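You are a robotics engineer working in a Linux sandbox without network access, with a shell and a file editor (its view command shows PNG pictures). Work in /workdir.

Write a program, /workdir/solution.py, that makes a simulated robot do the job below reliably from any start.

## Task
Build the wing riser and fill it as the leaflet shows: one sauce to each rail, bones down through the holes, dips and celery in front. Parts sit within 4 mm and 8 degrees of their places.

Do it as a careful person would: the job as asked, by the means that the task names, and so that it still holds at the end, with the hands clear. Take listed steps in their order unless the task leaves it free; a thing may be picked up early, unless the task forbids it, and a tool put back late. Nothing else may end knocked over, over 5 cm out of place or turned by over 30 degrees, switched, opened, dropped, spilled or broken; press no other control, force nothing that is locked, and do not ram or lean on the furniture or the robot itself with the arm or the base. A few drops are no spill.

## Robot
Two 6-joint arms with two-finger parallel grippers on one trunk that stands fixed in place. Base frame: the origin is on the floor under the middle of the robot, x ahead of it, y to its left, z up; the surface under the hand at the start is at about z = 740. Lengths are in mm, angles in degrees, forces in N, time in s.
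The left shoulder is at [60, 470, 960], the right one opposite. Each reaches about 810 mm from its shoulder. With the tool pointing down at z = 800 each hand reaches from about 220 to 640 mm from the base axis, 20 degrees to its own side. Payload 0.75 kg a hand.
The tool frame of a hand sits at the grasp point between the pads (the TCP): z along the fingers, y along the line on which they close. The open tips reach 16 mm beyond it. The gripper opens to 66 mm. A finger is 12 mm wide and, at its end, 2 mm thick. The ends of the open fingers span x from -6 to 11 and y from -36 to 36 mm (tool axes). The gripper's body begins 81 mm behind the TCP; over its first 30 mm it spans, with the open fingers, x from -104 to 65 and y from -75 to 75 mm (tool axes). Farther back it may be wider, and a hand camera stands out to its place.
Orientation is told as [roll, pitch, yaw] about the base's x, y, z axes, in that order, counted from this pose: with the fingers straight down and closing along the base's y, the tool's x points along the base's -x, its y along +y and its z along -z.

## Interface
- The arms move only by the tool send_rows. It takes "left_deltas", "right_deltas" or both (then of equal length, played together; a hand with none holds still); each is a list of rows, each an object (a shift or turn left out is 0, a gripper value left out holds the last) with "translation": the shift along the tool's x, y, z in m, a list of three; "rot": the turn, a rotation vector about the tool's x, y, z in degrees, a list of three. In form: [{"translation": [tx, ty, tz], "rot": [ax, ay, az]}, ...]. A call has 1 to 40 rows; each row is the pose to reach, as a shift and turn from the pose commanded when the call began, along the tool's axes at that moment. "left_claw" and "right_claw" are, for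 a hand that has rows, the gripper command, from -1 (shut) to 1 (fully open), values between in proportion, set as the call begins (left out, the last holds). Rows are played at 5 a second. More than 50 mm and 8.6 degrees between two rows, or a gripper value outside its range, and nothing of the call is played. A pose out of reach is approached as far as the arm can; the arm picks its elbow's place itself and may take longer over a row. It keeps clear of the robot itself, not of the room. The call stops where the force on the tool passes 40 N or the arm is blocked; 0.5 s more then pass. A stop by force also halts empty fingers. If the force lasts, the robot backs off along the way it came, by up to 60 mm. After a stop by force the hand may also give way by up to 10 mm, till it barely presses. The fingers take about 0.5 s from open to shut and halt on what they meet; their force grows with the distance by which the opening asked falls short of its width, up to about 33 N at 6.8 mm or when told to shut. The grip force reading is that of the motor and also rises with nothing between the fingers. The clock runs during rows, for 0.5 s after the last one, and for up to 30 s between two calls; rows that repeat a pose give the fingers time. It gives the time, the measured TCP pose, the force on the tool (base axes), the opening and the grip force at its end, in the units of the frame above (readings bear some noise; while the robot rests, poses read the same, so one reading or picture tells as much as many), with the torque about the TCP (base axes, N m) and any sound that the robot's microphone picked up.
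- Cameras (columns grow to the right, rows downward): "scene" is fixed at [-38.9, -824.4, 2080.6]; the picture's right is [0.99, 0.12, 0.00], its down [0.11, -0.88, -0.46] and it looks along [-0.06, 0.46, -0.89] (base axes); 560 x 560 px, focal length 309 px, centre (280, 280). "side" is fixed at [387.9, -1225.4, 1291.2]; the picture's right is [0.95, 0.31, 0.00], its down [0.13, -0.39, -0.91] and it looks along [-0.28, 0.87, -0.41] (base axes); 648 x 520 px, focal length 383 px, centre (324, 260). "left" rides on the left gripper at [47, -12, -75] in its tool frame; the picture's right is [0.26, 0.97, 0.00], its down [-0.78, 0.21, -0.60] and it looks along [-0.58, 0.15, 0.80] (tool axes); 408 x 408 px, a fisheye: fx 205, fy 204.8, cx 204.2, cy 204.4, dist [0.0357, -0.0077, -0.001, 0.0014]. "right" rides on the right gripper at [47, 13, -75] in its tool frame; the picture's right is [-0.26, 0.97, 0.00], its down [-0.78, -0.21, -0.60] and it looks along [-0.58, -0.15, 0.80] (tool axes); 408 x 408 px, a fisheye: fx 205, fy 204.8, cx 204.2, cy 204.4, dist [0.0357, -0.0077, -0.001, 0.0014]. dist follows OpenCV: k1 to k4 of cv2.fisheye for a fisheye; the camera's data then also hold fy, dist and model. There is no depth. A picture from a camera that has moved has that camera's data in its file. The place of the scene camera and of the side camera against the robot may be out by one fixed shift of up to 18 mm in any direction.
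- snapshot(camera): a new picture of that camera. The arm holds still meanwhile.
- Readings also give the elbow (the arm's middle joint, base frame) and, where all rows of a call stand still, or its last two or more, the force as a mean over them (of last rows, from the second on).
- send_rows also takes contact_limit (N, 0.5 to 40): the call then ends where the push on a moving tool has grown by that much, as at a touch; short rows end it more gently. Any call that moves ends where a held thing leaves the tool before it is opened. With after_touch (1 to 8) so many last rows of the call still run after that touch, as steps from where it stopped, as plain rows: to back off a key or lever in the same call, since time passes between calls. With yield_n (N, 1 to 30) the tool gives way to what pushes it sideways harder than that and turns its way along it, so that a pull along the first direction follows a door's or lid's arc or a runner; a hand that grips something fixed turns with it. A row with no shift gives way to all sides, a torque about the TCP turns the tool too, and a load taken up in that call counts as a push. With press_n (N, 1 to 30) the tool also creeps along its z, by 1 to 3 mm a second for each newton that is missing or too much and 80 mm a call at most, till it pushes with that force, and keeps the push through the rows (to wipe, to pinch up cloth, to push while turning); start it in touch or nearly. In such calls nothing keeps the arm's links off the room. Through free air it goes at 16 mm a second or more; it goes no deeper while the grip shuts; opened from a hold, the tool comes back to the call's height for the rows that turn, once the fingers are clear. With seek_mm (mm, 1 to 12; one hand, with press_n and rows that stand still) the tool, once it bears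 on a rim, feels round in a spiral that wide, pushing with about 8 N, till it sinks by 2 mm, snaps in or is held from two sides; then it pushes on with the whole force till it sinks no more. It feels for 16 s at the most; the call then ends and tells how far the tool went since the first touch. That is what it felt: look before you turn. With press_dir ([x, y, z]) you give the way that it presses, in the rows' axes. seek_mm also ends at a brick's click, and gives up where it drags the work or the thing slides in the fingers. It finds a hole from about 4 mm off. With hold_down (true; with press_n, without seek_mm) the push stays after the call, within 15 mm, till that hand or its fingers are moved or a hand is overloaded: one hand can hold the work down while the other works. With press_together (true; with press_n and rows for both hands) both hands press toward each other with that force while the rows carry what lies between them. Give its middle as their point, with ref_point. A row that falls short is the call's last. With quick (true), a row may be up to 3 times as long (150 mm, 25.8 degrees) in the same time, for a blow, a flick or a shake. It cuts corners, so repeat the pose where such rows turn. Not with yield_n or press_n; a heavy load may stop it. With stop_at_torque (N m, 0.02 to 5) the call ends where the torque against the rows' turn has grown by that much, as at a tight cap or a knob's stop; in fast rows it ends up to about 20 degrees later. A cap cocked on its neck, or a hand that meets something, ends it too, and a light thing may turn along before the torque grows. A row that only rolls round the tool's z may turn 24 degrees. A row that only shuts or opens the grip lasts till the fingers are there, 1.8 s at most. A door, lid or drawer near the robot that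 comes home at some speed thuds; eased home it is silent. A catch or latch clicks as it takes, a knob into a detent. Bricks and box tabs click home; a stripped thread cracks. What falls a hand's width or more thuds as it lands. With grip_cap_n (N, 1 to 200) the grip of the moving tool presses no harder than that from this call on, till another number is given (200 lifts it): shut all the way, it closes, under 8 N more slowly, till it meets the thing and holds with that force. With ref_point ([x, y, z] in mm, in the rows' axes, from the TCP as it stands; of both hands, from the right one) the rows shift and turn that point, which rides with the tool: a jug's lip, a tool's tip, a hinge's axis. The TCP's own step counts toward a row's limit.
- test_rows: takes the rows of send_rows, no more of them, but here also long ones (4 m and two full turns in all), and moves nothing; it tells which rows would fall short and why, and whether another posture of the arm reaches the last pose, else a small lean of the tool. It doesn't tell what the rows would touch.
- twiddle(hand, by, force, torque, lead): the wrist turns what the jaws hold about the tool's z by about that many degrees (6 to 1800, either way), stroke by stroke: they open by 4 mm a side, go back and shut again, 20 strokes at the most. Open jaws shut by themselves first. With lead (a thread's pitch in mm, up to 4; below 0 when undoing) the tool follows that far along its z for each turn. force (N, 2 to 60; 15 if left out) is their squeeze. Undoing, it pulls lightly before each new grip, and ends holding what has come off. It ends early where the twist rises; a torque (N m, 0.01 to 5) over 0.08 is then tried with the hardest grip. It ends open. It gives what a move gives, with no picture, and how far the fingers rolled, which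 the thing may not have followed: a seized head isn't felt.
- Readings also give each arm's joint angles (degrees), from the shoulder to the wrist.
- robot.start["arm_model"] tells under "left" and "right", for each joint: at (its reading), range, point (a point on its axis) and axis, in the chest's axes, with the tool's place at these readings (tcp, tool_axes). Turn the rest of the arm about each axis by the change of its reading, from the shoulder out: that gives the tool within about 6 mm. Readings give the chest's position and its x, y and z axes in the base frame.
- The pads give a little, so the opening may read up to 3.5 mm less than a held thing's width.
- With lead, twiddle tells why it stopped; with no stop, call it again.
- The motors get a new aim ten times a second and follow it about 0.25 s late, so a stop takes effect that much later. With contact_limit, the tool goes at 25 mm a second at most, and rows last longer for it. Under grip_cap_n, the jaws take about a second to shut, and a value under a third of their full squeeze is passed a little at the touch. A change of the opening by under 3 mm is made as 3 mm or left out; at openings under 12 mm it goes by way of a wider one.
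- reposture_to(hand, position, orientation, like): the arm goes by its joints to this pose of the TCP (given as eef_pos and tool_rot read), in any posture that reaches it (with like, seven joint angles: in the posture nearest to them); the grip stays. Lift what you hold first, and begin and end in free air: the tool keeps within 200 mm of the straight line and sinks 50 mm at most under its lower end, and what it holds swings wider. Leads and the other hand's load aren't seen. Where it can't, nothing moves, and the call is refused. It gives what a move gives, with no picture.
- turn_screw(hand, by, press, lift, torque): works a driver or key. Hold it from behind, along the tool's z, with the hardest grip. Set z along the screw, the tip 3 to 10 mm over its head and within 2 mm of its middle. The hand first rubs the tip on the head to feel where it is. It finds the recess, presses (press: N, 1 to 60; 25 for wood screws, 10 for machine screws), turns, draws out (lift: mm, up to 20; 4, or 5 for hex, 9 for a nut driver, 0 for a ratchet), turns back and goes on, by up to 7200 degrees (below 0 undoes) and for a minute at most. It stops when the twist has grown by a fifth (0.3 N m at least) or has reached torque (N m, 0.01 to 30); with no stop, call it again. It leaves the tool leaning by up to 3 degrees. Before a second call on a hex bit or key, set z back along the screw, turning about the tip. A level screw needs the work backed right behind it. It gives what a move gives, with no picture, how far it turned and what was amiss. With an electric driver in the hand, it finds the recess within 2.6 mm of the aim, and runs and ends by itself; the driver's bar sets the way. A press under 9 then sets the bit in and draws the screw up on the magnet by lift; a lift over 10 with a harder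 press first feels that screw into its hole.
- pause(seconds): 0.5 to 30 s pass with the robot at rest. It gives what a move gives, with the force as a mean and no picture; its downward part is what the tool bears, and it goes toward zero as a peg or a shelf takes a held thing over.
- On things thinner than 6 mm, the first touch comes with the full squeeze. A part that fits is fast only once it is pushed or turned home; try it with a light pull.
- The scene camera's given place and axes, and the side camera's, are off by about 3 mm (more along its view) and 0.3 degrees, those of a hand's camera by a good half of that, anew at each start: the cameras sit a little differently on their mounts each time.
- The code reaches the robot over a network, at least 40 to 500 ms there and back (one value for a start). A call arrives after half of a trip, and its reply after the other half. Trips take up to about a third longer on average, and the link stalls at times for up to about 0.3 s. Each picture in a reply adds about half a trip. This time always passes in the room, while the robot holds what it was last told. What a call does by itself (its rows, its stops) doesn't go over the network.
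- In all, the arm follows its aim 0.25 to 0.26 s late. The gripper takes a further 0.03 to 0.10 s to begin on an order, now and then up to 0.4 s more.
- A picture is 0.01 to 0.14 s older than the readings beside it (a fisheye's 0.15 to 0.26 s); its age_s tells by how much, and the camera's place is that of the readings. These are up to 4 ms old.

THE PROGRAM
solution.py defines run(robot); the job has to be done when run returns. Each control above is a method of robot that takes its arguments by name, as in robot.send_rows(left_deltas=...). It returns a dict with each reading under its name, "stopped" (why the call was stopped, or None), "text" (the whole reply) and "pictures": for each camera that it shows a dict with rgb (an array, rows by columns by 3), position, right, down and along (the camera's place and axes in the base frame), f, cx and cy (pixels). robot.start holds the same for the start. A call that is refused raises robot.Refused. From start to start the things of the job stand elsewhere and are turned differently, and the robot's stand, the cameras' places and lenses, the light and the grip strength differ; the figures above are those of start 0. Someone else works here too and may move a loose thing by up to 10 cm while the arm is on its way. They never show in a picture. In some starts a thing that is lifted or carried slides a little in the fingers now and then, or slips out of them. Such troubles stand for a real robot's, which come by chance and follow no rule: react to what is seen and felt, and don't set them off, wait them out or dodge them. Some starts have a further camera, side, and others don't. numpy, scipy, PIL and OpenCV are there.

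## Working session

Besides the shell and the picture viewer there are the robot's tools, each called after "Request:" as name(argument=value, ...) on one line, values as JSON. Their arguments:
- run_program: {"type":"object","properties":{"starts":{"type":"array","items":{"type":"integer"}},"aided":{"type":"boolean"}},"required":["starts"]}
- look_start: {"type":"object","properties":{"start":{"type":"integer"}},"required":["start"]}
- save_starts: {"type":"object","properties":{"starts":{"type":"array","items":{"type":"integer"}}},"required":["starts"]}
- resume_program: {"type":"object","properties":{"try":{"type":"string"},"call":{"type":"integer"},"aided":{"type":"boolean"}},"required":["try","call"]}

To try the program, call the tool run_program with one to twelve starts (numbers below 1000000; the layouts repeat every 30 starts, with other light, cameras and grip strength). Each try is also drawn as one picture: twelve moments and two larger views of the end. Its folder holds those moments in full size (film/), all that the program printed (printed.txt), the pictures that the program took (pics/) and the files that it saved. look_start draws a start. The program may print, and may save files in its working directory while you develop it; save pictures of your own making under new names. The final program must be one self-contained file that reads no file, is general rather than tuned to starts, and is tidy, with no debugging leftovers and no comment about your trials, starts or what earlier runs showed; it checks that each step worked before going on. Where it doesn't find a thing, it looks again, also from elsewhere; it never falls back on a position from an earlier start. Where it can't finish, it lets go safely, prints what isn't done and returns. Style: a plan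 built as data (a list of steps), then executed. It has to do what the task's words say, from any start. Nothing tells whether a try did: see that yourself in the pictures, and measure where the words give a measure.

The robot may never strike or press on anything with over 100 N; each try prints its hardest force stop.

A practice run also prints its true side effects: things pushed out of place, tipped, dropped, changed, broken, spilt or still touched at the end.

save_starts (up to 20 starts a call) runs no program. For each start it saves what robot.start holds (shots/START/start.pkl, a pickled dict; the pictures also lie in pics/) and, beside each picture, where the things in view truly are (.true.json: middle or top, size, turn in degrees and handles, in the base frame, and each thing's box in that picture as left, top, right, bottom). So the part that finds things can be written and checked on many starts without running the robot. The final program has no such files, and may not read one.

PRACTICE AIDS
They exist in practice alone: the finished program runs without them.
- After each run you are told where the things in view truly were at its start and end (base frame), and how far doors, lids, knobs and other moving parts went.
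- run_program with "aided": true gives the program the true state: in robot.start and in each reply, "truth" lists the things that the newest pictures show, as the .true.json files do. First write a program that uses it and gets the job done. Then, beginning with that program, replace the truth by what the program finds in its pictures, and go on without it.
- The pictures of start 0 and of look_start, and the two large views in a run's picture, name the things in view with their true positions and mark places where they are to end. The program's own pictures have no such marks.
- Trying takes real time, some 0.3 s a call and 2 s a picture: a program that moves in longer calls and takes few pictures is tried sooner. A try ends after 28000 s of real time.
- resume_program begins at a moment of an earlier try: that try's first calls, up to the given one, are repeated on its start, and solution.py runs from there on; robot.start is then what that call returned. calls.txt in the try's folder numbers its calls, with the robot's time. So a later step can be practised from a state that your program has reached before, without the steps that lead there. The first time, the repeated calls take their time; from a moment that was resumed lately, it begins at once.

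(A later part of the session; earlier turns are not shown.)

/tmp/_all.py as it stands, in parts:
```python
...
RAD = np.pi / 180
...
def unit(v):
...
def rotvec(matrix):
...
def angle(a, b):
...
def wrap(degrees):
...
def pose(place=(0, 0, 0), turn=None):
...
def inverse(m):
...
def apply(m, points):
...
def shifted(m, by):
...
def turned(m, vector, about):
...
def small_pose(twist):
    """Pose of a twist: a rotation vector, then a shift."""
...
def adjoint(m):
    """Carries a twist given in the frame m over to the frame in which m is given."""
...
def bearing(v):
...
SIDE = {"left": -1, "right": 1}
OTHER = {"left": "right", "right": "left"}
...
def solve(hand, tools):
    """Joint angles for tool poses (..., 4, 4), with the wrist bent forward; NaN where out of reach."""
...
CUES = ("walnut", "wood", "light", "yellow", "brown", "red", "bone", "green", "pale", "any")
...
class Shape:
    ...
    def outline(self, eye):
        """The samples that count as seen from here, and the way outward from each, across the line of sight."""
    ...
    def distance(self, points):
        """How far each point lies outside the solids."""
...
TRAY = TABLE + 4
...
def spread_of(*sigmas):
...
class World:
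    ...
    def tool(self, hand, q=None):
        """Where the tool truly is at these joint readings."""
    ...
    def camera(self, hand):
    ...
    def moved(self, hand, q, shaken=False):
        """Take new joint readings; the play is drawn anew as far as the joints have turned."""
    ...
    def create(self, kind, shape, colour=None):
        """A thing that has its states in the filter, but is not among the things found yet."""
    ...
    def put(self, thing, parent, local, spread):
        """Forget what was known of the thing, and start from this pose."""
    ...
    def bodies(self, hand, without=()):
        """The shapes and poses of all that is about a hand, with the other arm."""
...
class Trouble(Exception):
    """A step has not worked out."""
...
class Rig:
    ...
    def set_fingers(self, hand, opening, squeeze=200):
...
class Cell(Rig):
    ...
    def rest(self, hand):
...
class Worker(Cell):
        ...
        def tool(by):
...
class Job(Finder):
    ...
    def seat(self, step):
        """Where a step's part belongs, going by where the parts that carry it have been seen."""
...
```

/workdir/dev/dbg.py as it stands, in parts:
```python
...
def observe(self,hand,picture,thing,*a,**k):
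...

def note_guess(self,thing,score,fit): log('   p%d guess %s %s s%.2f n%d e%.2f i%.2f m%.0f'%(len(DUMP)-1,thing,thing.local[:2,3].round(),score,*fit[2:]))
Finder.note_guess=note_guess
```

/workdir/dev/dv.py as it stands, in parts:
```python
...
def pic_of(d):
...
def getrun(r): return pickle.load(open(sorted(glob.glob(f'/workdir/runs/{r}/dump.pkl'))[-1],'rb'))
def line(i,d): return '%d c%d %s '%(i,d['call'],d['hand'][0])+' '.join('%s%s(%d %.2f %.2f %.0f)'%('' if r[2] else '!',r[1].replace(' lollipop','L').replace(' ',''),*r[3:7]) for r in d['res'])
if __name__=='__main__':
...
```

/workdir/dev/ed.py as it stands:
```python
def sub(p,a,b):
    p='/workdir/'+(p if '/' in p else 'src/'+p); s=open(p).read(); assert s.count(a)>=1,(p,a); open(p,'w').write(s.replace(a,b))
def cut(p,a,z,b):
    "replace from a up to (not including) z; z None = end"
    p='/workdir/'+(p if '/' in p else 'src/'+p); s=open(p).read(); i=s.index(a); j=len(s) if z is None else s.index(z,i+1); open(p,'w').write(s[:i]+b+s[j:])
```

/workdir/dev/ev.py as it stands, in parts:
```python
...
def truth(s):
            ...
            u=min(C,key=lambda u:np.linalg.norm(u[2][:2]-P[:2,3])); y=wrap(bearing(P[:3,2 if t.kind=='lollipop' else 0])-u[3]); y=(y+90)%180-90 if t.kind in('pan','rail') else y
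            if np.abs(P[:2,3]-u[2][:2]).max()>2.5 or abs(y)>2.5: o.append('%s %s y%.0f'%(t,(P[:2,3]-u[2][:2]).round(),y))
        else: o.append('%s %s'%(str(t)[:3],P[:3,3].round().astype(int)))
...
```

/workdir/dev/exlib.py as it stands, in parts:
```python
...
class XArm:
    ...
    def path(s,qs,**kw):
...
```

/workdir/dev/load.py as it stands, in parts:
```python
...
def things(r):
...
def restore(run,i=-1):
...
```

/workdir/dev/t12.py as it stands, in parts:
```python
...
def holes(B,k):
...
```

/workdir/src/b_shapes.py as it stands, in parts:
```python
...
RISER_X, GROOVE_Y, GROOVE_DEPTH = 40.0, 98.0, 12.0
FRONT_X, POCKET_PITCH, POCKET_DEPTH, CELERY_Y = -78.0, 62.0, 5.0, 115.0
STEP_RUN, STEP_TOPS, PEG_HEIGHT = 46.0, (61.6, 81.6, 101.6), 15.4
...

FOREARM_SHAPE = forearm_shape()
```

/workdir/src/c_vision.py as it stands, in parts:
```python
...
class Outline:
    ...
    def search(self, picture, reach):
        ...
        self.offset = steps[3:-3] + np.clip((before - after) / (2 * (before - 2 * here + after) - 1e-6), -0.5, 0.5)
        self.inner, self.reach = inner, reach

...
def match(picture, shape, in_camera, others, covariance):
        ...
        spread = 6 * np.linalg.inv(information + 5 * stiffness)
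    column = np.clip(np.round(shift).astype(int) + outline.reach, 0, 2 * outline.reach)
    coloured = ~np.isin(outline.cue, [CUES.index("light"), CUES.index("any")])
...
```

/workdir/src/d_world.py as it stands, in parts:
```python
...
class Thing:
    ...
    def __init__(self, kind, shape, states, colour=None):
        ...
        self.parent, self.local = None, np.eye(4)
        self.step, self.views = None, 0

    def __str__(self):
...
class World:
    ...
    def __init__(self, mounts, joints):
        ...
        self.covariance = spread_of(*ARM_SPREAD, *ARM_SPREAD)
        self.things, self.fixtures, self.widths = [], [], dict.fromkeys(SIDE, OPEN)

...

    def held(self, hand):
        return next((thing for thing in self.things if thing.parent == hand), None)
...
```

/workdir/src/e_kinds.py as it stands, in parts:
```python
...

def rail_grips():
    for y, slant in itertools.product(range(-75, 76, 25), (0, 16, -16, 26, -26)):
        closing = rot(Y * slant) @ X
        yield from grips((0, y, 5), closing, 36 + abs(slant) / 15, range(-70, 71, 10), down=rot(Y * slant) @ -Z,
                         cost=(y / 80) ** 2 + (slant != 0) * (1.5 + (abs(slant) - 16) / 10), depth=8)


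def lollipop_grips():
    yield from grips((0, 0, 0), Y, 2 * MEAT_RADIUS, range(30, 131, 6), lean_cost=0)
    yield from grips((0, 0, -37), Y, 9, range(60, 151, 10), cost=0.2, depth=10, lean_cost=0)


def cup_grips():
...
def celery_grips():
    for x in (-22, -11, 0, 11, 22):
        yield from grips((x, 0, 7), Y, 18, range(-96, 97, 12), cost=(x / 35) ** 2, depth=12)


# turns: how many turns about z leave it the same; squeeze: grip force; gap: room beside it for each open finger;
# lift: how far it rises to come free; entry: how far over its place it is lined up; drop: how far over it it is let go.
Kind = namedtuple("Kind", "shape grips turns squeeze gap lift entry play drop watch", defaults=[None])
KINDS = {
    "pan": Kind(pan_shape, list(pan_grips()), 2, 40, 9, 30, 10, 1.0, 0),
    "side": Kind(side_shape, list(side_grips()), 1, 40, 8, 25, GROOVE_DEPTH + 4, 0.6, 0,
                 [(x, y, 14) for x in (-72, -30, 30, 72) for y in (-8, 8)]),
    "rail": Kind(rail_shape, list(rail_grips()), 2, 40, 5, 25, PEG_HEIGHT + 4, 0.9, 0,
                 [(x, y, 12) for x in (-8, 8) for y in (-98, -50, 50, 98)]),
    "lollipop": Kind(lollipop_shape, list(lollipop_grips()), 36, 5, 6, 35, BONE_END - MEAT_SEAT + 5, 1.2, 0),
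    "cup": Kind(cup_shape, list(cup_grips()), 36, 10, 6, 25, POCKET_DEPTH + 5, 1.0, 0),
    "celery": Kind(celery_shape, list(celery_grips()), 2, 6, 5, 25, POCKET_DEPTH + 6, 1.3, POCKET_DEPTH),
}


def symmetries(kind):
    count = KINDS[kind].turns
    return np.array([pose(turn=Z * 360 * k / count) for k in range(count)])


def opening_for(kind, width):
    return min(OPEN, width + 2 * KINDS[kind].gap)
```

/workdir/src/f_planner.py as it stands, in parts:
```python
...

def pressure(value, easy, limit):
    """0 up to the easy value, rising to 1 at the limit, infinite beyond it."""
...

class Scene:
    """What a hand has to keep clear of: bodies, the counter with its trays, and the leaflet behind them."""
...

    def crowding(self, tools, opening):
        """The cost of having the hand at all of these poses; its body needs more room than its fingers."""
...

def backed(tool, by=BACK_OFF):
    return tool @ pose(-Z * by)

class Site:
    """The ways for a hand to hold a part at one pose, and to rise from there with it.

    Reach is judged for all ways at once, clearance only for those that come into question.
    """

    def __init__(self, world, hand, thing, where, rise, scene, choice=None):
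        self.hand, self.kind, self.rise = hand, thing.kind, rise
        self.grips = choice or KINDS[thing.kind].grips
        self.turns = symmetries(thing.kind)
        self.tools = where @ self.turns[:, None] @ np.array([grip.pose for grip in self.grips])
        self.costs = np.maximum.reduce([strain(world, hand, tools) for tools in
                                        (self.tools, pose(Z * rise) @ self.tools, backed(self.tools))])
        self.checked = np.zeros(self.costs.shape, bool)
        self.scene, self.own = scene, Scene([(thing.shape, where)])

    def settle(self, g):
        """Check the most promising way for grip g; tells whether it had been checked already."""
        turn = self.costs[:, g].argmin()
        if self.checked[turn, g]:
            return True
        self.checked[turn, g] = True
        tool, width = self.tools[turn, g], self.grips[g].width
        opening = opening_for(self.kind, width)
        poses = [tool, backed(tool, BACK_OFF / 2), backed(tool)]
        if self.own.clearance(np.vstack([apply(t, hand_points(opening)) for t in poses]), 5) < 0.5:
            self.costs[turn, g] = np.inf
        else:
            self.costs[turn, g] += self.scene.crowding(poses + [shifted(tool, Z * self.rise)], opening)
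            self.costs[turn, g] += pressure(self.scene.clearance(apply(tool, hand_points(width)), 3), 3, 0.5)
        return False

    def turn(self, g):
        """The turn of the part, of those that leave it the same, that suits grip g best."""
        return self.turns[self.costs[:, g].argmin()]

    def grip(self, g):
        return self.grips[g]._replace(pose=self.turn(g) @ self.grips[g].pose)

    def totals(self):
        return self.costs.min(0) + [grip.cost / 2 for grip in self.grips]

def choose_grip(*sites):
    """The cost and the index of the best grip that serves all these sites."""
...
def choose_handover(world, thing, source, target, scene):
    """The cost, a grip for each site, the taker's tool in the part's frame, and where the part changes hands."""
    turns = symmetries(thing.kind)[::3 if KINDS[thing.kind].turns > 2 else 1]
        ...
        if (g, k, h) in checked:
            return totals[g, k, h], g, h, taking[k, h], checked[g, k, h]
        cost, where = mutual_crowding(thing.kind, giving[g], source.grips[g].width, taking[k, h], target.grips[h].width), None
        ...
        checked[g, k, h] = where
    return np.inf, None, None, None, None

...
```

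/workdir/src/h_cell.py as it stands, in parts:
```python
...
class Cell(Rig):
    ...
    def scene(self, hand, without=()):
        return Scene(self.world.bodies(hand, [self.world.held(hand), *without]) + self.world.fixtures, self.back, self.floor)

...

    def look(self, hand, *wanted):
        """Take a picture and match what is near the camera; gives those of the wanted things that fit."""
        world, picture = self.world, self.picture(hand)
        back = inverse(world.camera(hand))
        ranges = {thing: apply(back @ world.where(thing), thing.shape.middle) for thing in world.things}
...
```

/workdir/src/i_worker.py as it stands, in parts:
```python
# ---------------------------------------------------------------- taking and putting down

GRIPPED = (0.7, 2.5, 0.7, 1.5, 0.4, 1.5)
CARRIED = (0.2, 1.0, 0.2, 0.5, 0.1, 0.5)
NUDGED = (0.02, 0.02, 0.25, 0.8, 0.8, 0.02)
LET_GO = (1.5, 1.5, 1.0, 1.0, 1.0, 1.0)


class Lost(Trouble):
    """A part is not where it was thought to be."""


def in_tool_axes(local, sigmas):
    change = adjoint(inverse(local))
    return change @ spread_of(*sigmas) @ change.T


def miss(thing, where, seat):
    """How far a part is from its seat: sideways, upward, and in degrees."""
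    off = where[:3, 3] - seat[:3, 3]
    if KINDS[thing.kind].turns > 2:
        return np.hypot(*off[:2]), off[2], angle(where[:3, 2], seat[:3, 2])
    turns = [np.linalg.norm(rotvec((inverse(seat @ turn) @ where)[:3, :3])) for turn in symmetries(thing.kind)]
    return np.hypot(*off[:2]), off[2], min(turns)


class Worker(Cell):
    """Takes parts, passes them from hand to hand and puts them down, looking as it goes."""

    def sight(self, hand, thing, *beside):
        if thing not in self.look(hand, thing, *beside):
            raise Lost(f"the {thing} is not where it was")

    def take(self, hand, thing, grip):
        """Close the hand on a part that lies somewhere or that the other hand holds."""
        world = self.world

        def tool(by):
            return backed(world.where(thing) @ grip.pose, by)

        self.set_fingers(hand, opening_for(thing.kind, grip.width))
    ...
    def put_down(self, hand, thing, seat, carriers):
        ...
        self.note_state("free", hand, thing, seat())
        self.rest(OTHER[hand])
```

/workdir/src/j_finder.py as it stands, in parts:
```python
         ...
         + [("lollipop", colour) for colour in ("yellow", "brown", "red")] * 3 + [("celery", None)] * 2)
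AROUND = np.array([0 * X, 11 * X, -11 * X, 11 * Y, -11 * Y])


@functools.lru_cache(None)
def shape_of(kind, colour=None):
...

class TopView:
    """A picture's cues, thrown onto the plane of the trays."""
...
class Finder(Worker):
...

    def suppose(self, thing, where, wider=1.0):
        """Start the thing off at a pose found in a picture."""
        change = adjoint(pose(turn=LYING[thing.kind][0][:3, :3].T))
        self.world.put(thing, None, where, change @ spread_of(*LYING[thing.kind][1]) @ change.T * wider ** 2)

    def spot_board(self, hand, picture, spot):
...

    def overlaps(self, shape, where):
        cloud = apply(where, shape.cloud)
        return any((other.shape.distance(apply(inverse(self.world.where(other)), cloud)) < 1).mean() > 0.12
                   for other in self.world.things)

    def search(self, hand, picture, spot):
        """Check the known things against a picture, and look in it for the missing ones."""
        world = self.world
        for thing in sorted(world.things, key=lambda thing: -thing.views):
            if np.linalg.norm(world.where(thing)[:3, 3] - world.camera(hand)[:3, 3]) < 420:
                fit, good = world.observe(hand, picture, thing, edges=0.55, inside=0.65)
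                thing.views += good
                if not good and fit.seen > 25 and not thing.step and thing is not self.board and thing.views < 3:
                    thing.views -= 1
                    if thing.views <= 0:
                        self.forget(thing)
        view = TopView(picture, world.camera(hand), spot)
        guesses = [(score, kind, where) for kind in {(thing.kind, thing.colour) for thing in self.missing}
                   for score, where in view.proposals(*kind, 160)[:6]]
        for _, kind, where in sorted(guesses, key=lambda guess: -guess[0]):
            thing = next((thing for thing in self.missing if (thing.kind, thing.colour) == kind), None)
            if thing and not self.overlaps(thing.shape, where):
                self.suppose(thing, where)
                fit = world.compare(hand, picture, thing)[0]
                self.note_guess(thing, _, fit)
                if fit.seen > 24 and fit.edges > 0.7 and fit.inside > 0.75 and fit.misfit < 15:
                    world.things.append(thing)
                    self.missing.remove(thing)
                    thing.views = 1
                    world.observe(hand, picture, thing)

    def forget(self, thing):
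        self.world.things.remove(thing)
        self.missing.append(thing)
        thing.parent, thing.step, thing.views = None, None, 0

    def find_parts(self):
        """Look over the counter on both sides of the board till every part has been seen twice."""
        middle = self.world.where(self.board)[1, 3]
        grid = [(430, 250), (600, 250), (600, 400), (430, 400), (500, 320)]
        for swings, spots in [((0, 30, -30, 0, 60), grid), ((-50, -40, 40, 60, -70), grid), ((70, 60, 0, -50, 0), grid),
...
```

View /tmp/v.png

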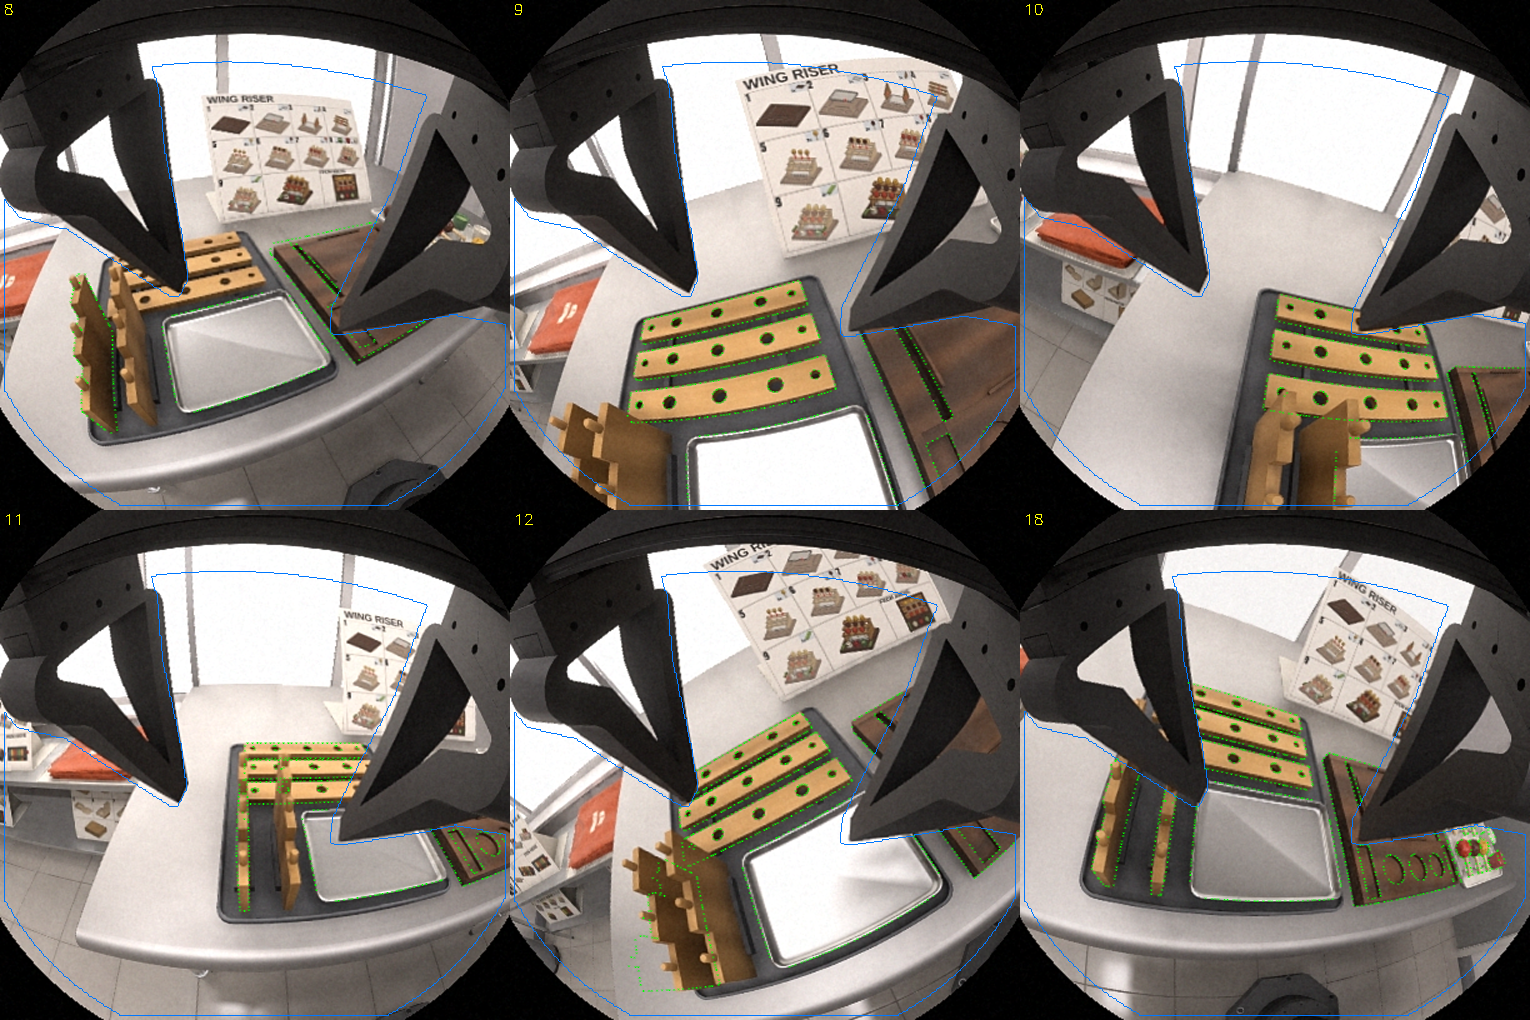

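```bash
cd /workdir/dev; cat > /tmp/e.py <<'E'
import sys; sys.path.insert(0,'/workdir/dev')
from ed import *
sub('c_vision.py',"self.inner, self.reach = inner, reach","self.inner, self.outer, self.reach = inner, outer, reach")
cut('c_vision.py',"    column = np.clip(np.round(shift).astype(int) + outline.reach","# END",'') if 0 else None
cut('c_vision.py',"    column = np.clip(np.round(shift).astype(int) + outline.reach",None,
'''    at = np.arange(outline.count), np.clip(np.round(shift).astype(int) + outline.reach, 0, 2 * outline.reach)
    coloured, fits = ~np.isin(outline.cue, [CUES.index("light"), CUES.index("any")]), share > 0.25
    telling = fits | ~coloured | (np.minimum(outline.inner[at], outline.outer[at]) < 0.6)
    return Match(total, information, int(telling.sum()), fits.sum() / max(telling.sum(), 1),
                 outline.inner[at][coloured].mean() if coloured.any() else 1.0, total @ stiffness @ total)


''')
cut('j_finder.py',"    def overlaps(self, shape, where):",None,'''    def overlaps(self, shape, where):
        cloud = apply(where, shape.cloud)
        return any((other.shape.distance(apply(inverse(self.world.where(other)), cloud)) < 1).mean() > 0.12
                   for other in self.world.things)

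    def view(self, hand, picture, spot):
        """Check the known things against a picture, and keep it for the search."""
        world = self.world
        for thing in sorted(world.things, key=lambda thing: -thing.views):
            if np.linalg.norm(world.where(thing)[:3, 3] - world.camera(hand)[:3, 3]) < 420:
                fit, good = world.observe(hand, picture, thing, edges=0.55, inside=0.65)
                thing.views = min(thing.views + 1, 3) if good else thing.views - (fit.seen > 25)
        return View(hand, world.joints[hand], picture, world.camera(hand), TopView(picture, world.camera(hand), spot))

    def fit(self, view, thing, where, spread):
        back = inverse(view.camera)
        return match(view.picture, thing.shape, back @ where, [(s, back @ at) for s, at in self.world.bodies(view.hand)], spread)

    def support(self, views, thing, where):
        """How many edge samples speak for this pose in all the pictures, less those against; 0 if it doesn't convince."""
        fits = [fit for view in views for fit in [self.fit(view, thing, where, BETWEEN_VIEWS)] if fit.seen > 15]
        seen, edges, inside = np.reshape([(fit.seen, fit.edges, fit.inside) for fit in fits], (-1, 3)).T
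        self.note_guess(thing, where, seen, edges, inside)
        if ((edges > 0.65) & (inside > 0.7)).sum() < 2 or seen @ edges < 0.6 * seen.sum() or seen @ inside < 0.7 * seen.sum():
            return 0
        return seen @ (edges - 0.3 - 2 * (1 - inside))

    def guesses(self, views, thing):
        """Poses at which single pictures show a thing of this kind."""
        found = []
        for view in views:
            for _, where in view.top.proposals(thing.kind, thing.colour, 160)[:5]:
                fit = NO_MATCH if self.overlaps(thing.shape, where) else self.fit(view, thing, where, lying_spread(thing.kind))
                if fit.seen > 20 and fit.edges > 0.55 and fit.inside > 0.7:
                    found.append(where @ small_pose(fit.twist))
        return found

    def search(self, views):
        """Give up the loose things that the pictures contradict, and look in them for the missing ones."""
        world, new = self.world, []
        for thing in [thing for thing in world.things if thing.views <= 0 and not thing.step and thing is not self.board]:
            self.forget(thing)
        for sort in dict.fromkeys((thing.kind, thing.colour) for thing in self.missing):
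            wanted = [thing for thing in self.missing if (thing.kind, thing.colour) == sort]
            guesses = self.guesses(views, wanted[0])
            for thing in wanted:
                guesses = [where for where in guesses if not self.overlaps(thing.shape, where)]
                scores = [self.support(views, thing, where) for where in guesses]
                if max(scores, default=0) <= 0:
                    break
                self.suppose(thing, guesses[np.argmax(scores)])
                self.missing.remove(thing)
                world.things.append(thing)
                new.append(thing)
        for view in views:
            now = world.joints[view.hand]
            world.moved(view.hand, view.joints)
            for thing in new:
                thing.views += world.observe(view.hand, view.picture, thing, edges=0.6, inside=0.7)[1]
            world.moved(view.hand, now)

    def forget(self, thing):
        self.world.things.remove(thing)
        self.missing.append(thing)
        thing.parent, thing.step, thing.views = None, None, 0

    def look_over(self, hand, spots, swings):
        """Search with pictures of these spots; tells whether every part is known now."""
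        pictures = ((self.survey(hand, spot, swing), spot) for spot, swing in zip(spots, swings))
        self.search([self.view(hand, picture, spot) for picture, spot in pictures if picture])
        return not self.missing and all(thing.views > 1 for thing in self.world.things if not thing.step)

    def find_parts(self):
        """Look over the counter on both sides of the board till every part has been seen twice."""
        middle = self.world.where(self.board)[1, 3]
        grid = [(430, 250), (600, 250), (600, 400), (430, 400), (500, 320)]
        for swings, spots in [((0, 30, -30, 0, 60), grid), ((-50, -40, 40, 60, -70), grid), ((70, 60, 0, -50, 0), grid),
                              ((0,) * 5, [(430, 90), (620, 110), (680, 320), (600, 540), (430, 540)])]:
            for hand in SIDE:
                done = self.look_over(hand, [np.array([x, middle - SIDE[hand] * y, TRAY + 10]) for x, y in spots], swings)
                self.rest(hand)
                if done:
                    return


''')
sub('j_finder.py','''        change = adjoint(pose(turn=LYING[thing.kind][0][:3, :3].T))
        self.world.put(thing, None, where, change @ spread_of(*LYING[thing.kind][1]) @ change.T * wider ** 2)
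''','''        self.world.put(thing, None, where, lying_spread(thing.kind))
''')
sub('j_finder.py',"def suppose(self, thing, where, wider=1.0):","def suppose(self, thing, where):")
sub('j_finder.py','''class TopView:''','''def lying_spread(kind):
    change = adjoint(pose(turn=LYING[kind][0][:3, :3].T))
    return change @ spread_of(*LYING[kind][1]) @ change.T


class TopView:''')
sub('j_finder.py','''-11 * Y])
''','''-11 * Y])
BETWEEN_VIEWS = spread_of(0.8, 0.8, 0.8, 2.5, 2.5, 2.5)
View = namedtuple("View", "hand joints picture camera top")
''')
cut('dev/dbg.py',"def note_guess",None,'''def note_guess(self,thing,where,seen,edges,inside): pass
Finder.note_guess=note_guess
''')
E
python3 /tmp/e.py
cat > t17.py <<'E'
# replay survey pictures through the finder
from dv import *
from ev import truth
import time
run=sys.argv[1]; s=int(run.split('start')[1]); D=getrun(run); job=restore(run,0); W=job.world; T=truth(s)
job.missing=[W.create(k,shape_of(k,c),c) for k,c in PARTS]; job.board.views=3
verbose=sys.argv[2] if len(sys.argv)>2 else None
def note(self,thing,where,seen,edges,inside):
    if thing.kind!=verbose or not len(seen): return
    C=[u for u in T if u[:2]==(thing.kind,thing.colour)]
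    u=min(C,key=lambda u:np.linalg.norm(u[2][:2]-where[:2,3])) if C else (0,0,np.zeros(3),0)
    print('  ',(where[:2,3]-u[2][:2]).round(),round(wrap(bearing(where[:3,0])-u[3])),seen.astype(int),edges,inside,'%.0f'%(seen@(edges-.3-2*(1-inside))))
Finder.note_guess=note
first=next(i for i,d in enumerate(D) if i>=6 and d['hand']=='left'); t0=time.time()
for hand,grp in list((h,list(g)) for h,g in itertools.groupby(D[first:],lambda d:d['hand']))[:2]:
    views=[]
    for d in grp:
        for h in SIDE: W.moved(h,d['joints'][h])
        cam=W.camera(hand); ax=unit(apply(W.tool(hand),[12,0,120])-cam[:3,3]); spot=cam[:3,3]+ax*(TRAY+10-cam[2,3])/ax[2]
        views.append(job.view(hand,pic_of(d),spot))
    job.search(views)
o=[]; b=W.where(job.board)[:2,3]-T[[u[0] for u in T].index('board')][2][:2]
for t in W.things:
    C=[u for u in T if u[:2]==(t.kind,t.colour)]; P=W.where(t)
    if C:
        u=min(C,key=lambda u:np.linalg.norm(u[2][:2]-P[:2,3])); y=wrap(bearing(P[:3,2 if t.kind=='lollipop' else 0])-u[3]); y=(y+90)%180-90 if t.kind in('pan','rail') else y
        if np.abs(P[:2,3]-u[2][:2]-b).max()>4.5 or abs(y)>2.5: o.append('%s %s y%.0f'%(t,(P[:2,3]-u[2][:2]-b).round(),y))
print(s,'missing',[str(t) for t in job.missing],'weak',[str(t) for t in W.things if t.views<2],'; '.join(o),'%.0fs'%(time.time()-t0))
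E
for s in 1 4 11 15 18 28; do python3 t17.py 015_start$s; done; python3 t17.py 015_start11 side
```

```text
1 missing [] weak ['brown lollipop'] side [-5.  1.] y1; yellow lollipop [5. 1.] y0; brown lollipop [ 5. -0.] y1; red lollipop [6. 1.] y0 20s
4 missing [] weak []  18s
11 missing [] weak [] side [2. 5.] y1 18s
15 missing [] weak []  19s
18 missing [] weak []  19s
28 missing [] weak []  20s
   [7. 7.] -1 [49 84 48] [0.96 0.86 1.  ] [1. 1. 1.] 113
   [8. 4.] 0 [51 68 38] [0.84 0.96 0.89] [1. 1. 1.] 95
   [114. -83.] 91 [60 37 25] [0.98 0.86 0.2 ] [1.   0.96 0.7 ] 41
   [156. -53.] -97 [36 37 43 26] [0.25 0.65 0.65 0.35] [0.77 0.94 0.81 0.81] -21
   [115. -33.] -91 [46 52 26] [0.72 0.9  0.23] [0.88 0.94 0.7 ] 16
   [115. -15.] 90 [40 50 49 19 54] [0.17 0.66 0.78 0.26 0.07] [0.61 0.71 0.91 0.82 0.32] -127
   [114. -66.] -91 [46 42 28] [0.91 0.9  0.21] [1.   0.93 0.66] 26
   [116. -66.] 90 [64 40 33] [0.81 0.97 0.03] [0.89 1.   0.54] 7
   [154. -21.] -97 [46 49 45 40 34] [0.2  0.45 0.82 0.35 0.21] [0.64 0.73 1.   0.64 0.76] -80
   [-42.   2.] 0 [20 67 27] [0.3  0.66 0.07] [0.71 0.92 0.59] -26
   [-17.   0.] -176 [62] [0.63] [0.84] 1
   [5. 2.] -1 [47 84 55] [0.87 0.86 1.  ] [0.99 1.   1.  ] 111
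   [-62.   2.] 0 [59] [0.51] [0.91] 1
   [5. 2.] 180 [25 57 18] [0.92 0.74 0.67] [1.   1.   0.93] 44
   [4. 2.] 0 [47 87 45] [0.79 0.84 1.  ] [0.91 1.   1.  ] 92
   [5. 7.] -1 [49 67 42] [0.82 0.97 0.86] [1. 1. 1.] 93
   [8. 4.] 0 [51 68 38] [0.84 0.96 0.89] [1. 1. 1.] 95
   [114. -83.] 91 [60 37 25] [0.98 0.86 0.2 ] [1.   0.96 0.7 ] 41
   [156. -53.] -97 [36 37 43 26] [0.25 0.65 0.65 0.35] [0.77 0.94 0.81 0.81] -21
   [115. -33.] -91 [46 52 26] [0.72 0.9  0.23] [0.88 0.94 0.7 ] 16
   [115. -15.] 90 [40 50 49 16 54] [0.17 0.66 0.78 0.31 0.07] [0.61 0.71 0.91 0.78 0.32] -126
   [114. -66.] -91 [46 42 28] [0.91 0.9  0.21] [1.   0.93 0.66] 26
   [116. -66.] 90 [64 40 33] [0.81 0.97 0.03] [0.89 1.   0.54] 7
   [154. -21.] -97 [46 49 45 40 34] [0.2  0.45 0.82 0.35 0.21] [0.64 0.73 1.   0.64 0.76] -80
   [5. 7.] -1 [49 67 42] [0.82 0.97 0.86] [1. 1. 1.] 93
11 missing [] weak [] side [2. 5.] y1 19s
```

```bash
cd /workdir/dev; cat > /tmp/e.py <<'E'
import sys; sys.path.insert(0,'/workdir/dev')
from ed import *
# ---- world
sub('d_world.py',"        self.step, self.views = None, 0\n","        self.step, self.views, self.width, self.origin = None, 0, 0.0, None\n")
sub('d_world.py',"self.things, self.fixtures, self.widths = [], [], dict.fromkeys(SIDE, OPEN)","self.things, self.widths = [], dict.fromkeys(SIDE, OPEN)")
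sub('d_world.py','''    def held(self, hand):''','''    def fixtures(self):
        """The rests on which the lollipops lie or lay."""
        lying = [self.where(thing) if thing.origin is None else thing.origin for thing in self.things if thing.kind == "lollipop"]
        return [(RESTS_SHAPE, pose([*where[:2, 3], TRAY], Z * bearing(where[:3, 2]))) for where in lying]

    def held(self, hand):''')
sub('b_shapes.py',"FOREARM_SHAPE = forearm_shape()","FOREARM_SHAPE, RESTS_SHAPE = forearm_shape(), rests_shape()")
sub('h_cell.py',"self.world.fixtures","self.world.fixtures()")
# ---- kinds
cut('e_kinds.py',"def rail_grips():","def lollipop_grips",'''def rail_grips():
    for y in range(-75, 76, 15):
        yield from grips((0, y, 5), X, 36, range(-72, 73, 6), cost=(y / 80) ** 2, depth=8)


def rail_hooks():
    """A fingertip in each of two neighbouring holes."""
    for y in (-HOLE_PITCH / 2, HOLE_PITCH / 2):
        yield from grips((0, y, 4), Y, HOLE_PITCH - 5, range(-32, 33, 4), depth=17, lean_cost=6)


''')
sub('e_kinds.py',"range(-96, 97, 12), cost=(x / 35) ** 2, depth=12)","range(-96, 97, 4), cost=(x / 35) ** 2, depth=12)")
sub('e_kinds.py',"for x in (-22, -11, 0, 11, 22):","for x in (-25, -18, -9, 0, 9, 18, 25):")
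cut('e_kinds.py',"# turns: how many","def symmetries",'''# turns: how many turns about z leave it the same; squeeze: grip force; gap: room beside it for each open finger;
# lift: how far it rises to come free; entry: how far over its place it is lined up; play: how closely;
# drop: how far over it it is let go; watch: points that the other hand's camera keeps in view meanwhile;
# tilts: turns from which it settles into its place by itself.
Kind = namedtuple("Kind", "shape grips turns squeeze gap lift entry play drop watch tilts", defaults=[None, ()])
KINDS = {
    "pan": Kind(pan_shape, list(pan_grips()), 2, 40, 9, 30, 10, 1.0, 0),
    "side": Kind(side_shape, list(side_grips()), 1, 40, 8, 25, GROOVE_DEPTH + 4, 0.6, 0,
                 watch=[(x, y, 14) for x in (-72, -30, 30, 72) for y in (-8, 8)]),
    "rail": Kind(rail_shape, list(rail_grips()), 2, 40, 5, 25, PEG_HEIGHT + 4, 0.9, 0,
                 watch=[(x, y, 12) for x in (-8, 8) for y in (-98, -50, 50, 98)], tilts=[Y * a for a in (-6, -3, 3, 6)]),
    "lollipop": Kind(lollipop_shape, list(lollipop_grips()), 36, 5, 6, 35, BONE_END - MEAT_SEAT + 5, 1.2, 0),
    "cup": Kind(cup_shape, list(cup_grips()), 36, 10, 6, 25, POCKET_DEPTH + 5, 1.0, 0),
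    "celery": Kind(celery_shape, list(celery_grips()), 2, 6, 5, 25, POCKET_DEPTH + 6, 1.3, POCKET_DEPTH,
                   tilts=[X * a for a in (-20, -10, 10, 20)]),
}


''')
# ---- planner
cut('f_planner.py',"def pressure(","class Scene",'''def pressure(value, easy, limit, slack=0.0):
    """0 up to the easy value, rising to 1 at the limit, infinite beyond it and its slack."""
    share = (value - easy) / (limit - easy)
    return np.where(share <= 1 + slack, np.maximum(share, 0) ** 2, np.inf)


def strain(world, hand, tools, slack=0.0):
    """How hard the arm finds these tool poses."""
    true = solve(hand, inverse(world.stand(hand)) @ tools)
    q = true - world.errors[hand][OFFSET]
    least = np.minimum(q, true)
    return sum(pressure(*bound, slack) for bound in [
        (q[..., 1], 60, 68.5), (least[..., 2], 45, 25), (q[..., 2], 140, 160), (least[..., 4], 28, 10), (q[..., 4], 105, 120),
        (np.abs(q[..., 3]), 120, 165), (np.abs(q[..., 5]), 140, 165)])


''')
cut('f_planner.py',"    def crowding(self","def backed",'''    def crowding(self, tools, opening, slack):
        """The cost of having the hand at all of these poses; its body needs more room than its fingers."""
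        points = hand_points(opening)
        body = points[:, 2] < -35
        fingers = pressure(self.clearance(np.vstack([apply(tool, points[~body]) for tool in tools]), 5), 5, 0.5, 3 * slack)
        if np.isinf(fingers):
            return np.inf
        return fingers + 2 * pressure(self.clearance(np.vstack([apply(tool, points[body]) for tool in tools]), 14), 14, 4, slack)


''')
cut('f_planner.py',"class Site:","def choose_grip",'''class Site:
    """The ways for a hand to hold a part at one pose, and to rise from there with it.

    Reach is judged for all ways at once, clearance only for those that come into question.
    A grip that the hand has already is given some slack.
    """

    def __init__(self, world, hand, thing, where, rise, scene, tilts=()):
        held = thing.parent == hand
        self.hand, self.kind, self.rise, self.slack = hand, thing.kind, rise, 0.2 * held
        self.grips = [Grip(inverse(thing.local), thing.width, 0)] if held else KINDS[thing.kind].grips
        leaning = [(turned(turn, tilt, thing.shape.middle), np.linalg.norm(tilt) / np.abs(tilts).max() if np.any(tilt) else 0)
                   for turn in symmetries(thing.kind) for tilt in (0 * Z, *tilts)]
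        self.turns, extra = map(np.array, zip(*leaning))
        self.tools = where @ self.turns[:, None] @ np.array([grip.pose for grip in self.grips])
        self.costs = np.maximum.reduce([strain(world, hand, tools, self.slack) for tools in
                                        (self.tools, pose(Z * rise) @ self.tools, backed(self.tools))]) + 2 * extra[:, None]
        self.checked = np.zeros(self.costs.shape, bool)
        self.scene, self.own = scene, Scene([(thing.shape, np.eye(4))], floor=-np.inf)

    def settle(self, g):
        """Check the most promising way for grip g; tells whether it had been checked already."""
        turn = self.costs[:, g].argmin()
        if self.checked[turn, g]:
            return True
        self.checked[turn, g] = True
        tool, grip = self.tools[turn, g], self.grips[g]
        opening, steps = opening_for(self.kind, grip.width), (0, BACK_OFF / 2, BACK_OFF)
        if not self.slack and self.own.clearance(np.vstack([apply(backed(grip.pose, by), hand_points(opening)) for by in steps]), 5) < 0.5:
            self.costs[:, g] = np.inf
        else:
            self.costs[turn, g] += (self.scene.crowding([backed(tool, by) for by in steps] + [shifted(tool, Z * self.rise)], opening, self.slack)
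                                    + pressure(self.scene.clearance(apply(tool, hand_points(grip.width)), 3), 3, 0.5, 4 * self.slack))
        return False

    def turn(self, g):
        """The turn of the part, of those that leave it the same, that suits grip g best."""
        return self.turns[self.costs[:, g].argmin()]

    def grip(self, g):
        return self.grips[g]._replace(pose=self.turn(g) @ self.grips[g].pose)

    def totals(self):
        return self.costs.min(0) + [grip.cost / 2 for grip in self.grips]


class Hold(Site):
    """The one way in which a hand has a part already."""

    def __init__(self, thing):
        self.hand, self.grips, self.turns = thing.parent, [Grip(inverse(thing.local), thing.width, 0)], np.eye(4)[None]
        self.costs, self.checked = np.zeros((1, 1)), np.ones((1, 1), bool)


''')
sub('f_planner.py','''    """The cost, a grip for each site, the taker's tool in the part's frame, and where the part changes hands."""''','''    """The cost, the index of the giver's grip, the taker's grip, and where the part changes hands."""''')
sub('f_planner.py',"return totals[g, k, h], g, h, taking[k, h], checked[g, k, h]","return totals[g, k, h], g, target.grips[h]._replace(pose=taking[k, h]), checked[g, k, h]")
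sub('f_planner.py',"    return np.inf, None, None, None, None","    return np.inf, 0, None, None")
# ---- cell
sub('h_cell.py','''    def look(self, hand, *wanted):
        """Take a picture and match what is near the camera; gives those of the wanted things that fit."""
        world, picture = self.world, self.picture(hand)
''','''    def look(self, hand, *wanted, picture=None):
        """Match what is near the camera to a picture; gives those of the wanted things that fit."""
        world, picture = self.world, picture or self.picture(hand)
''')
open('/workdir/src/i_worker.py','w').write('''# ---------------------------------------------------------------- taking and putting down

# How far a part may move unseen: in the fingers (about and along the tool's axes), then when pushed or let go.
GRIPPED = (0.7, 2.5, 0.7, 1.5, 0.4, 1.5)
CARRIED = (0.2, 1.0, 0.2, 0.5, 0.1, 0.5)
SLID = (2, 8, 2, 5, 0.5, 5)
NUDGED = (0.02, 0.02, 0.25, 0.8, 0.8, 0.02)
LET_GO = (1.5, 1.5, 1.0, 1.0, 1.0, 1.0)

# Where a part is to go: a function that gives its pose, and the things that carry it there.
Place = namedtuple("Place", "seat carriers")


class Lost(Trouble):
    """A part is not where it was thought to be."""

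    def __init__(self, thing):
        super().__init__(f"the {thing} is not where it was")
        self.thing = thing


def in_tool_axes(local, sigmas):
    change = adjoint(inverse(local))
    return change @ spread_of(*sigmas) @ change.T


def miss(thing, where, seat):
    """How far a part is from its seat: sideways, upward, and in degrees."""
    off = where[:3, 3] - seat[:3, 3]
    if KINDS[thing.kind].turns > 2:
        return np.hypot(*off[:2]), off[2], angle(where[:3, 2], seat[:3, 2])
    turns = [np.linalg.norm(rotvec((inverse(seat @ turn) @ where)[:3, :3])) for turn in symmetries(thing.kind)]
    return np.hypot(*off[:2]), off[2], min(turns)


class Worker(Cell):
    """Takes parts, passes them from hand to hand and puts them down, looking as it goes."""

    def reach_for(self, hand, thing, grip, opening):
        """Bring the open fingers to a grip on a part that lies somewhere or that the other hand holds."""
        def tool(by):
            return backed(self.world.where(thing) @ grip.pose, by)

        self.set_fingers(hand, opening)
        self.travel(hand, tool(BACK_OFF))
        if not self.look(hand, thing):
            raise Lost(thing)
        self.settle(hand, tool(BACK_OFF), 3.5, up_and_down=5)
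        self.glide(hand, tool(20))
        self.look(hand, thing)
        self.glide(hand, tool(0))
        self.look(hand, thing)
        self.settle(hand, tool(0), 1.6, tries=3, up_and_down=1.8)

    def take(self, hand, thing, grip):
        world = self.world
        self.reach_for(hand, thing, grip, opening_for(thing.kind, grip.width))
        self.set_fingers(hand, 0, KINDS[thing.kind].squeeze)
        if not -5 < world.widths[hand] - grip.width < 3.5:
            self.let_go(hand, thing.kind, grip.width)
            raise Lost(thing)
        if thing.origin is None:
            thing.origin = world.where(thing)
        local = inverse(world.tool(hand)) @ world.where(thing)
        pads = local @ grip.pose
        local = shifted(turned(local, np.cross(pads[:3, 1], Y) / RAD, pads[:3, 3]), -Y * pads[1, 3])
        world.put(thing, hand, local, in_tool_axes(local, GRIPPED))
        thing.width = grip.width

    def let_go(self, hand, kind, width):
        self.set_fingers(hand, opening_for(kind, width))
        self.glide(hand, backed(self.world.tool(hand)), free=False)

    def check_hold(self, hand, *beside):
        """See how the part sits in the fingers, where it may have slid; gives what was seen."""
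        world, thing, picture = self.world, self.world.held(hand), self.picture(hand)
        firm, slid = (in_tool_axes(thing.local, sigmas) for sigmas in (CARRIED, SLID))
        fits = [world.compare(hand, picture, thing, spread)[0] for spread in (firm, slid)]
        world.loosen(thing, slid if fits[1].edges > fits[0].edges + 0.1 else firm)
        seen = self.look(hand, thing, *beside, picture=picture)
        if thing not in seen and world.widths[hand] < max(thing.width - 5, 0.5):
            raise Lost(thing)
        return seen

    def pick_up(self, hand, thing, grip):
        self.rest(OTHER[hand])
        self.take(hand, thing, grip)
        self.glide(hand, shifted(self.world.tool(hand), Z * lift_of(thing)), free=False)
        self.check_hold(hand)

    def hand_over(self, giver, thing, grip, meeting_pose):
        width = thing.width
        self.travel(giver, meeting_pose @ inverse(thing.local))
        self.check_hold(giver)
        self.take(OTHER[giver], thing, grip)
        self.let_go(giver, thing.kind, width)
        self.rest(giver)
        self.check_hold(OTHER[giver])

    def draw_nearer(self, rail):
        """Slide a rail toward the robot on its supports, with a fingertip in each of two holes."""
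        world, where = self.world, self.world.where(rail)
        pull = -where[:3, 0] * np.sign(where[0, 0]) * 55
        cost, hand, hook = min(((hook.cost + strain(world, hand, np.array([tool, backed(tool), shifted(tool, pull)])).max(), hand, hook)
                                for hand in SIDE for hook in rail_hooks() for tool in [where @ hook.pose]), key=lambda way: way[0])
        if np.isinf(cost) or self.things_scene([rail]).clearance(apply(shifted(where, pull), rail.shape.cloud), 5) < 5:
            raise Trouble("the rail can't be drawn nearer")
        self.reach_for(hand, rail, hook, hook.width)
        before = world.tool(hand)
        self.glide(hand, shifted(before, pull), pace=8, free=False)
        rail.local = shifted(rail.local, (world.tool(hand) - before)[:3, 3] * [1, 1, 0])
        world.loosen(rail, spread_of(0.2, 0.2, 3, 4, 3, 0.3))
        self.glide(hand, shifted(backed(world.tool(hand), 15), -pull / 25), backed(world.tool(hand)), free=False)
        if not self.look(hand, rail):
            raise Lost(rail)

    def put_down(self, hand, thing, place, turn):
        """Line the held part up over its seat, lower it, and let go once it is seen to be in."""
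        world, kind, carriers = self.world, KINDS[thing.kind], place.carriers

        def tool(height):
            return shifted(place.seat() @ turn, Z * height) @ inverse(thing.local)

        def look():
            seen = self.check_hold(hand, *carriers)
            return seen + (self.look(OTHER[hand], thing, *carriers) if watched else [])

        self.travel(hand, tool(kind.entry + 14))
        own = unit(place.seat()[:3, 3] - world.camera(hand)[:3, 3])
        watched = carriers and kind.watch and self.go_and_see(OTHER[hand], apply(place.seat(), kind.watch), 190,
                                                              lambda ways: -3 * (ways @ own) ** 2)
        for _ in range(4):
            seen = look()
            self.glide(hand, tool(kind.entry + 5))
            if carriers and not set(carriers) & set(seen + look()):
                raise Lost(carriers[0])
            self.glide(hand, tool(kind.entry))
            self.settle(hand, tool(kind.entry - 1), kind.play, tries=5)
            for height in np.linspace(kind.entry, kind.drop - 2, 4)[1:]:
                self.glide(hand, tool(height), pace=8, free=False)
            world.moved(hand, world.joints[hand], shaken=True)
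            world.loosen(self.board, spread_of(*NUDGED))
            look()
            sideways, height, tilt = miss(thing, world.where(thing), place.seat() @ turn)
            if height < kind.drop + 2.2 and sideways < 3 and tilt < 5:
                break
            self.glide(hand, shifted(world.tool(hand), Z * (kind.entry + 12 - height)), free=False)
        else:
            raise Trouble(f"the {thing} doesn't go into its place")
        self.set_fingers(hand, opening_for(thing.kind, thing.width))
        if kind.drop:
            world.put(thing, None, place.seat() @ min(symmetries(thing.kind), key=lambda other: np.abs(other - turn)[:3, :3].sum()),
                      spread_of(4, 2, 2, 1.5, 1.5, 1))
        world.attach(thing, self.board if carriers else None)
        world.loosen(thing, spread_of(*LET_GO))
        self.glide(hand, backed(world.tool(hand)), free=False)
        seen = [self.look(eye, thing, *carriers) for eye in [hand] + [OTHER[hand]] * bool(watched)]
        self.rest(OTHER[hand])
        if not any(thing in things for things in seen):
            raise Lost(thing)


''')
sub('e_kinds.py',"def opening_for(",'''def lift_of(thing):
    """How far a part has to rise to come free: of the tray, or of the board if it has been put there."""
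    kind = KINDS[thing.kind]
    return kind.lift if thing.origin is None else max(kind.lift, kind.entry + 5)


def opening_for(''')
sub('i_worker.py','''        self.rest(OTHER[hand])
        self.take(hand, thing, grip)
        self.glide(hand, shifted(self.world.tool(hand), Z * lift_of(thing)), free=False)
''','''        lift = lift_of(thing)
        self.rest(OTHER[hand])
        self.take(hand, thing, grip)
        self.glide(hand, shifted(self.world.tool(hand), Z * lift), free=False)
''')
sub('j_finder.py',"        self.note_guess(thing, where, seen, edges, inside)\n","")
E
python3 /tmp/e.py; cat lay.py t12.py
```

```text
from load import *
import json
COL={'lemon':'yellow','barbecue':'brown','buffalo':'red'}
def truth_world(T,W=None):
    W=W or World({h:np.eye(4) for h in SIDE},{h:np.array([0,0,90,0,70,0.]) for h in SIDE})
    def add(kind,shape,P,colour=None):
        t=W.add(kind,shape,colour); W.put(t,None,P,spread_of(.3,.3,1,1.5,1.5,.5)); return t
    for t in T:
        n=t['name']; c=np.array(t['centre']); R=rot(Z*(t['yaw']+90))
        if 'board' in n: add('board',board_shape(),pose([*c[:2],760],R))
        elif 'pan' in n: add('pan',pan_shape(),pose([*c[:2],744],R))
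        elif 'side' in n: add('side',side_shape(),pose([*c[:2],744],R))
        elif 'rail' in n: add('rail',rail_shape(),pose([*c[:2],752],R))
        else: col=COL[n.split()[0]]; add('lollipop',lollipop_shape(col),pose(c,R@rot(Y*85))@pose(Z*23),col)
    Lp=[t for t in T if 'lolli' in t['name']]; F=pose([*np.mean([t['centre'][:2] for t in Lp],0),744],Z*(np.mean([t['yaw'] for t in Lp])+90))
    for x,col in ((-120,'red'),(-50,'pale'),(20,'green')): add('cup',cup_shape(col),F@pose((x,-135,0)),col)
    for y in (-117,-157): add('celery',celery_shape(),F@pose((106,y,0)))
    return W
def layout(s): return truth_world(json.load(open(f'/workdir/shots/{s}/pics/000_scene.true.json'))['things'])
def goals():
    G=[('pan',None,pose((RISER_X,0,0)))]
    G+=[('side',None,pose((RISER_X,y,-GROOVE_DEPTH))) for y in (-GROOVE_Y,GROOVE_Y)]
    G+=[('rail',None,pose((RISER_X+(k-1)*STEP_RUN,0,STEP_TOPS[k]-GROOVE_DEPTH))) for k in (0,1,2)]
    G+=[('lollipop',c,pose((RISER_X+(k-1)*STEP_RUN,y*HOLE_PITCH,STEP_TOPS[k]-GROOVE_DEPTH+10+MEAT_SEAT))) for k,c in ((2,'yellow'),(1,'brown'),(0,'red')) for y in (0,1,-1)]
    G+=[('cup',c,pose((FRONT_X,y*POCKET_PITCH,-POCKET_DEPTH))) for y,c in ((1,'pale'),(0,'red'),(-1,'green'))]
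    G+=[('celery',None,pose((FRONT_X,y*CELERY_Y,-POCKET_DEPTH))) for y in (1,-1)]
    return G
from lay import *
import time
def holes(B,k):
    H=[pose((RISER_X+(k-1)*STEP_RUN,y*HOLE_PITCH,STEP_TOPS[k]-GROOVE_DEPTH+10+MEAT_SEAT)) for y in (0,1,-1)]
    return sorted(H,key=lambda p:-min(np.linalg.norm((B@p)[:3,3]-shoulder(h)) for h in SIDE))
for s in map(int,sys.argv[1:]):
    W=layout(s); B=W.things[0]; back=max(t.local[0,3] for t in W.things if t.kind=='rail')+70
    t0=time.time(); line=[]; GG=goals(); dr=lambda p:np.linalg.norm(p[:3,3]-shoulder('right'))
    for j,k in enumerate((2,1,0)): GG[6+3*j:9+3*j]=[(GG[6+3*j][0],GG[6+3*j][1],p) for p in holes(B.local,k)]
    for i,(kind,col,G) in enumerate(GG):
        K=KINDS[kind]; res=[]; C=[t for t in W.things if t.kind==kind and t.colour==col and not t.placed]
        if kind=='lollipop': rank=sum(dr(B.local@g)<dr(B.local@G) for k_,c_,g in GG[i:] if k_==kind and c_==col); C=[sorted(C,key=lambda t:dr(t.local))[rank]]
        if kind=='rail': C=[min(C,key=lambda t:t.local[0,3])]; C[0].local[0,3]=min(C[0].local[0,3],590)
        for t in C:
            sc=Scene([(u.shape,u.local) for u in W.things if u is not t],back)
            P={h:Site(W,h,t,t.local,K.lift,sc) for h in SIDE}; Q={h:Site(W,h,t,shifted(B.local@G,Z*K.drop),K.entry-K.drop,sc) for h in SIDE}
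            for h in SIDE:
                c,g=choose_grip(P[h],Q[h]); res.append((c,h[0].upper(),t))
            if min(r[0] for r in res)>2:
              for h in SIDE: res.append((2+choose_handover(W,t,P[h],Q[OTHER[h]],sc)[0],h[0]+OTHER[h][0],t))
        c,h,t=min(res,key=lambda r:r[0]); t.placed=True; t.local=B.local@G
        line.append('%s%s'%(h,'%.0f'%(c-2*(len(h)-1)) if c<99 else 'XX'))
    print('%2d'%s,' '.join('%-3s'%l+(' |' if i in(0,2,5,8,11,14,17) else '') for i,l in enumerate(line)),'%.0fs'%(time.time()-t0),flush=True)
```

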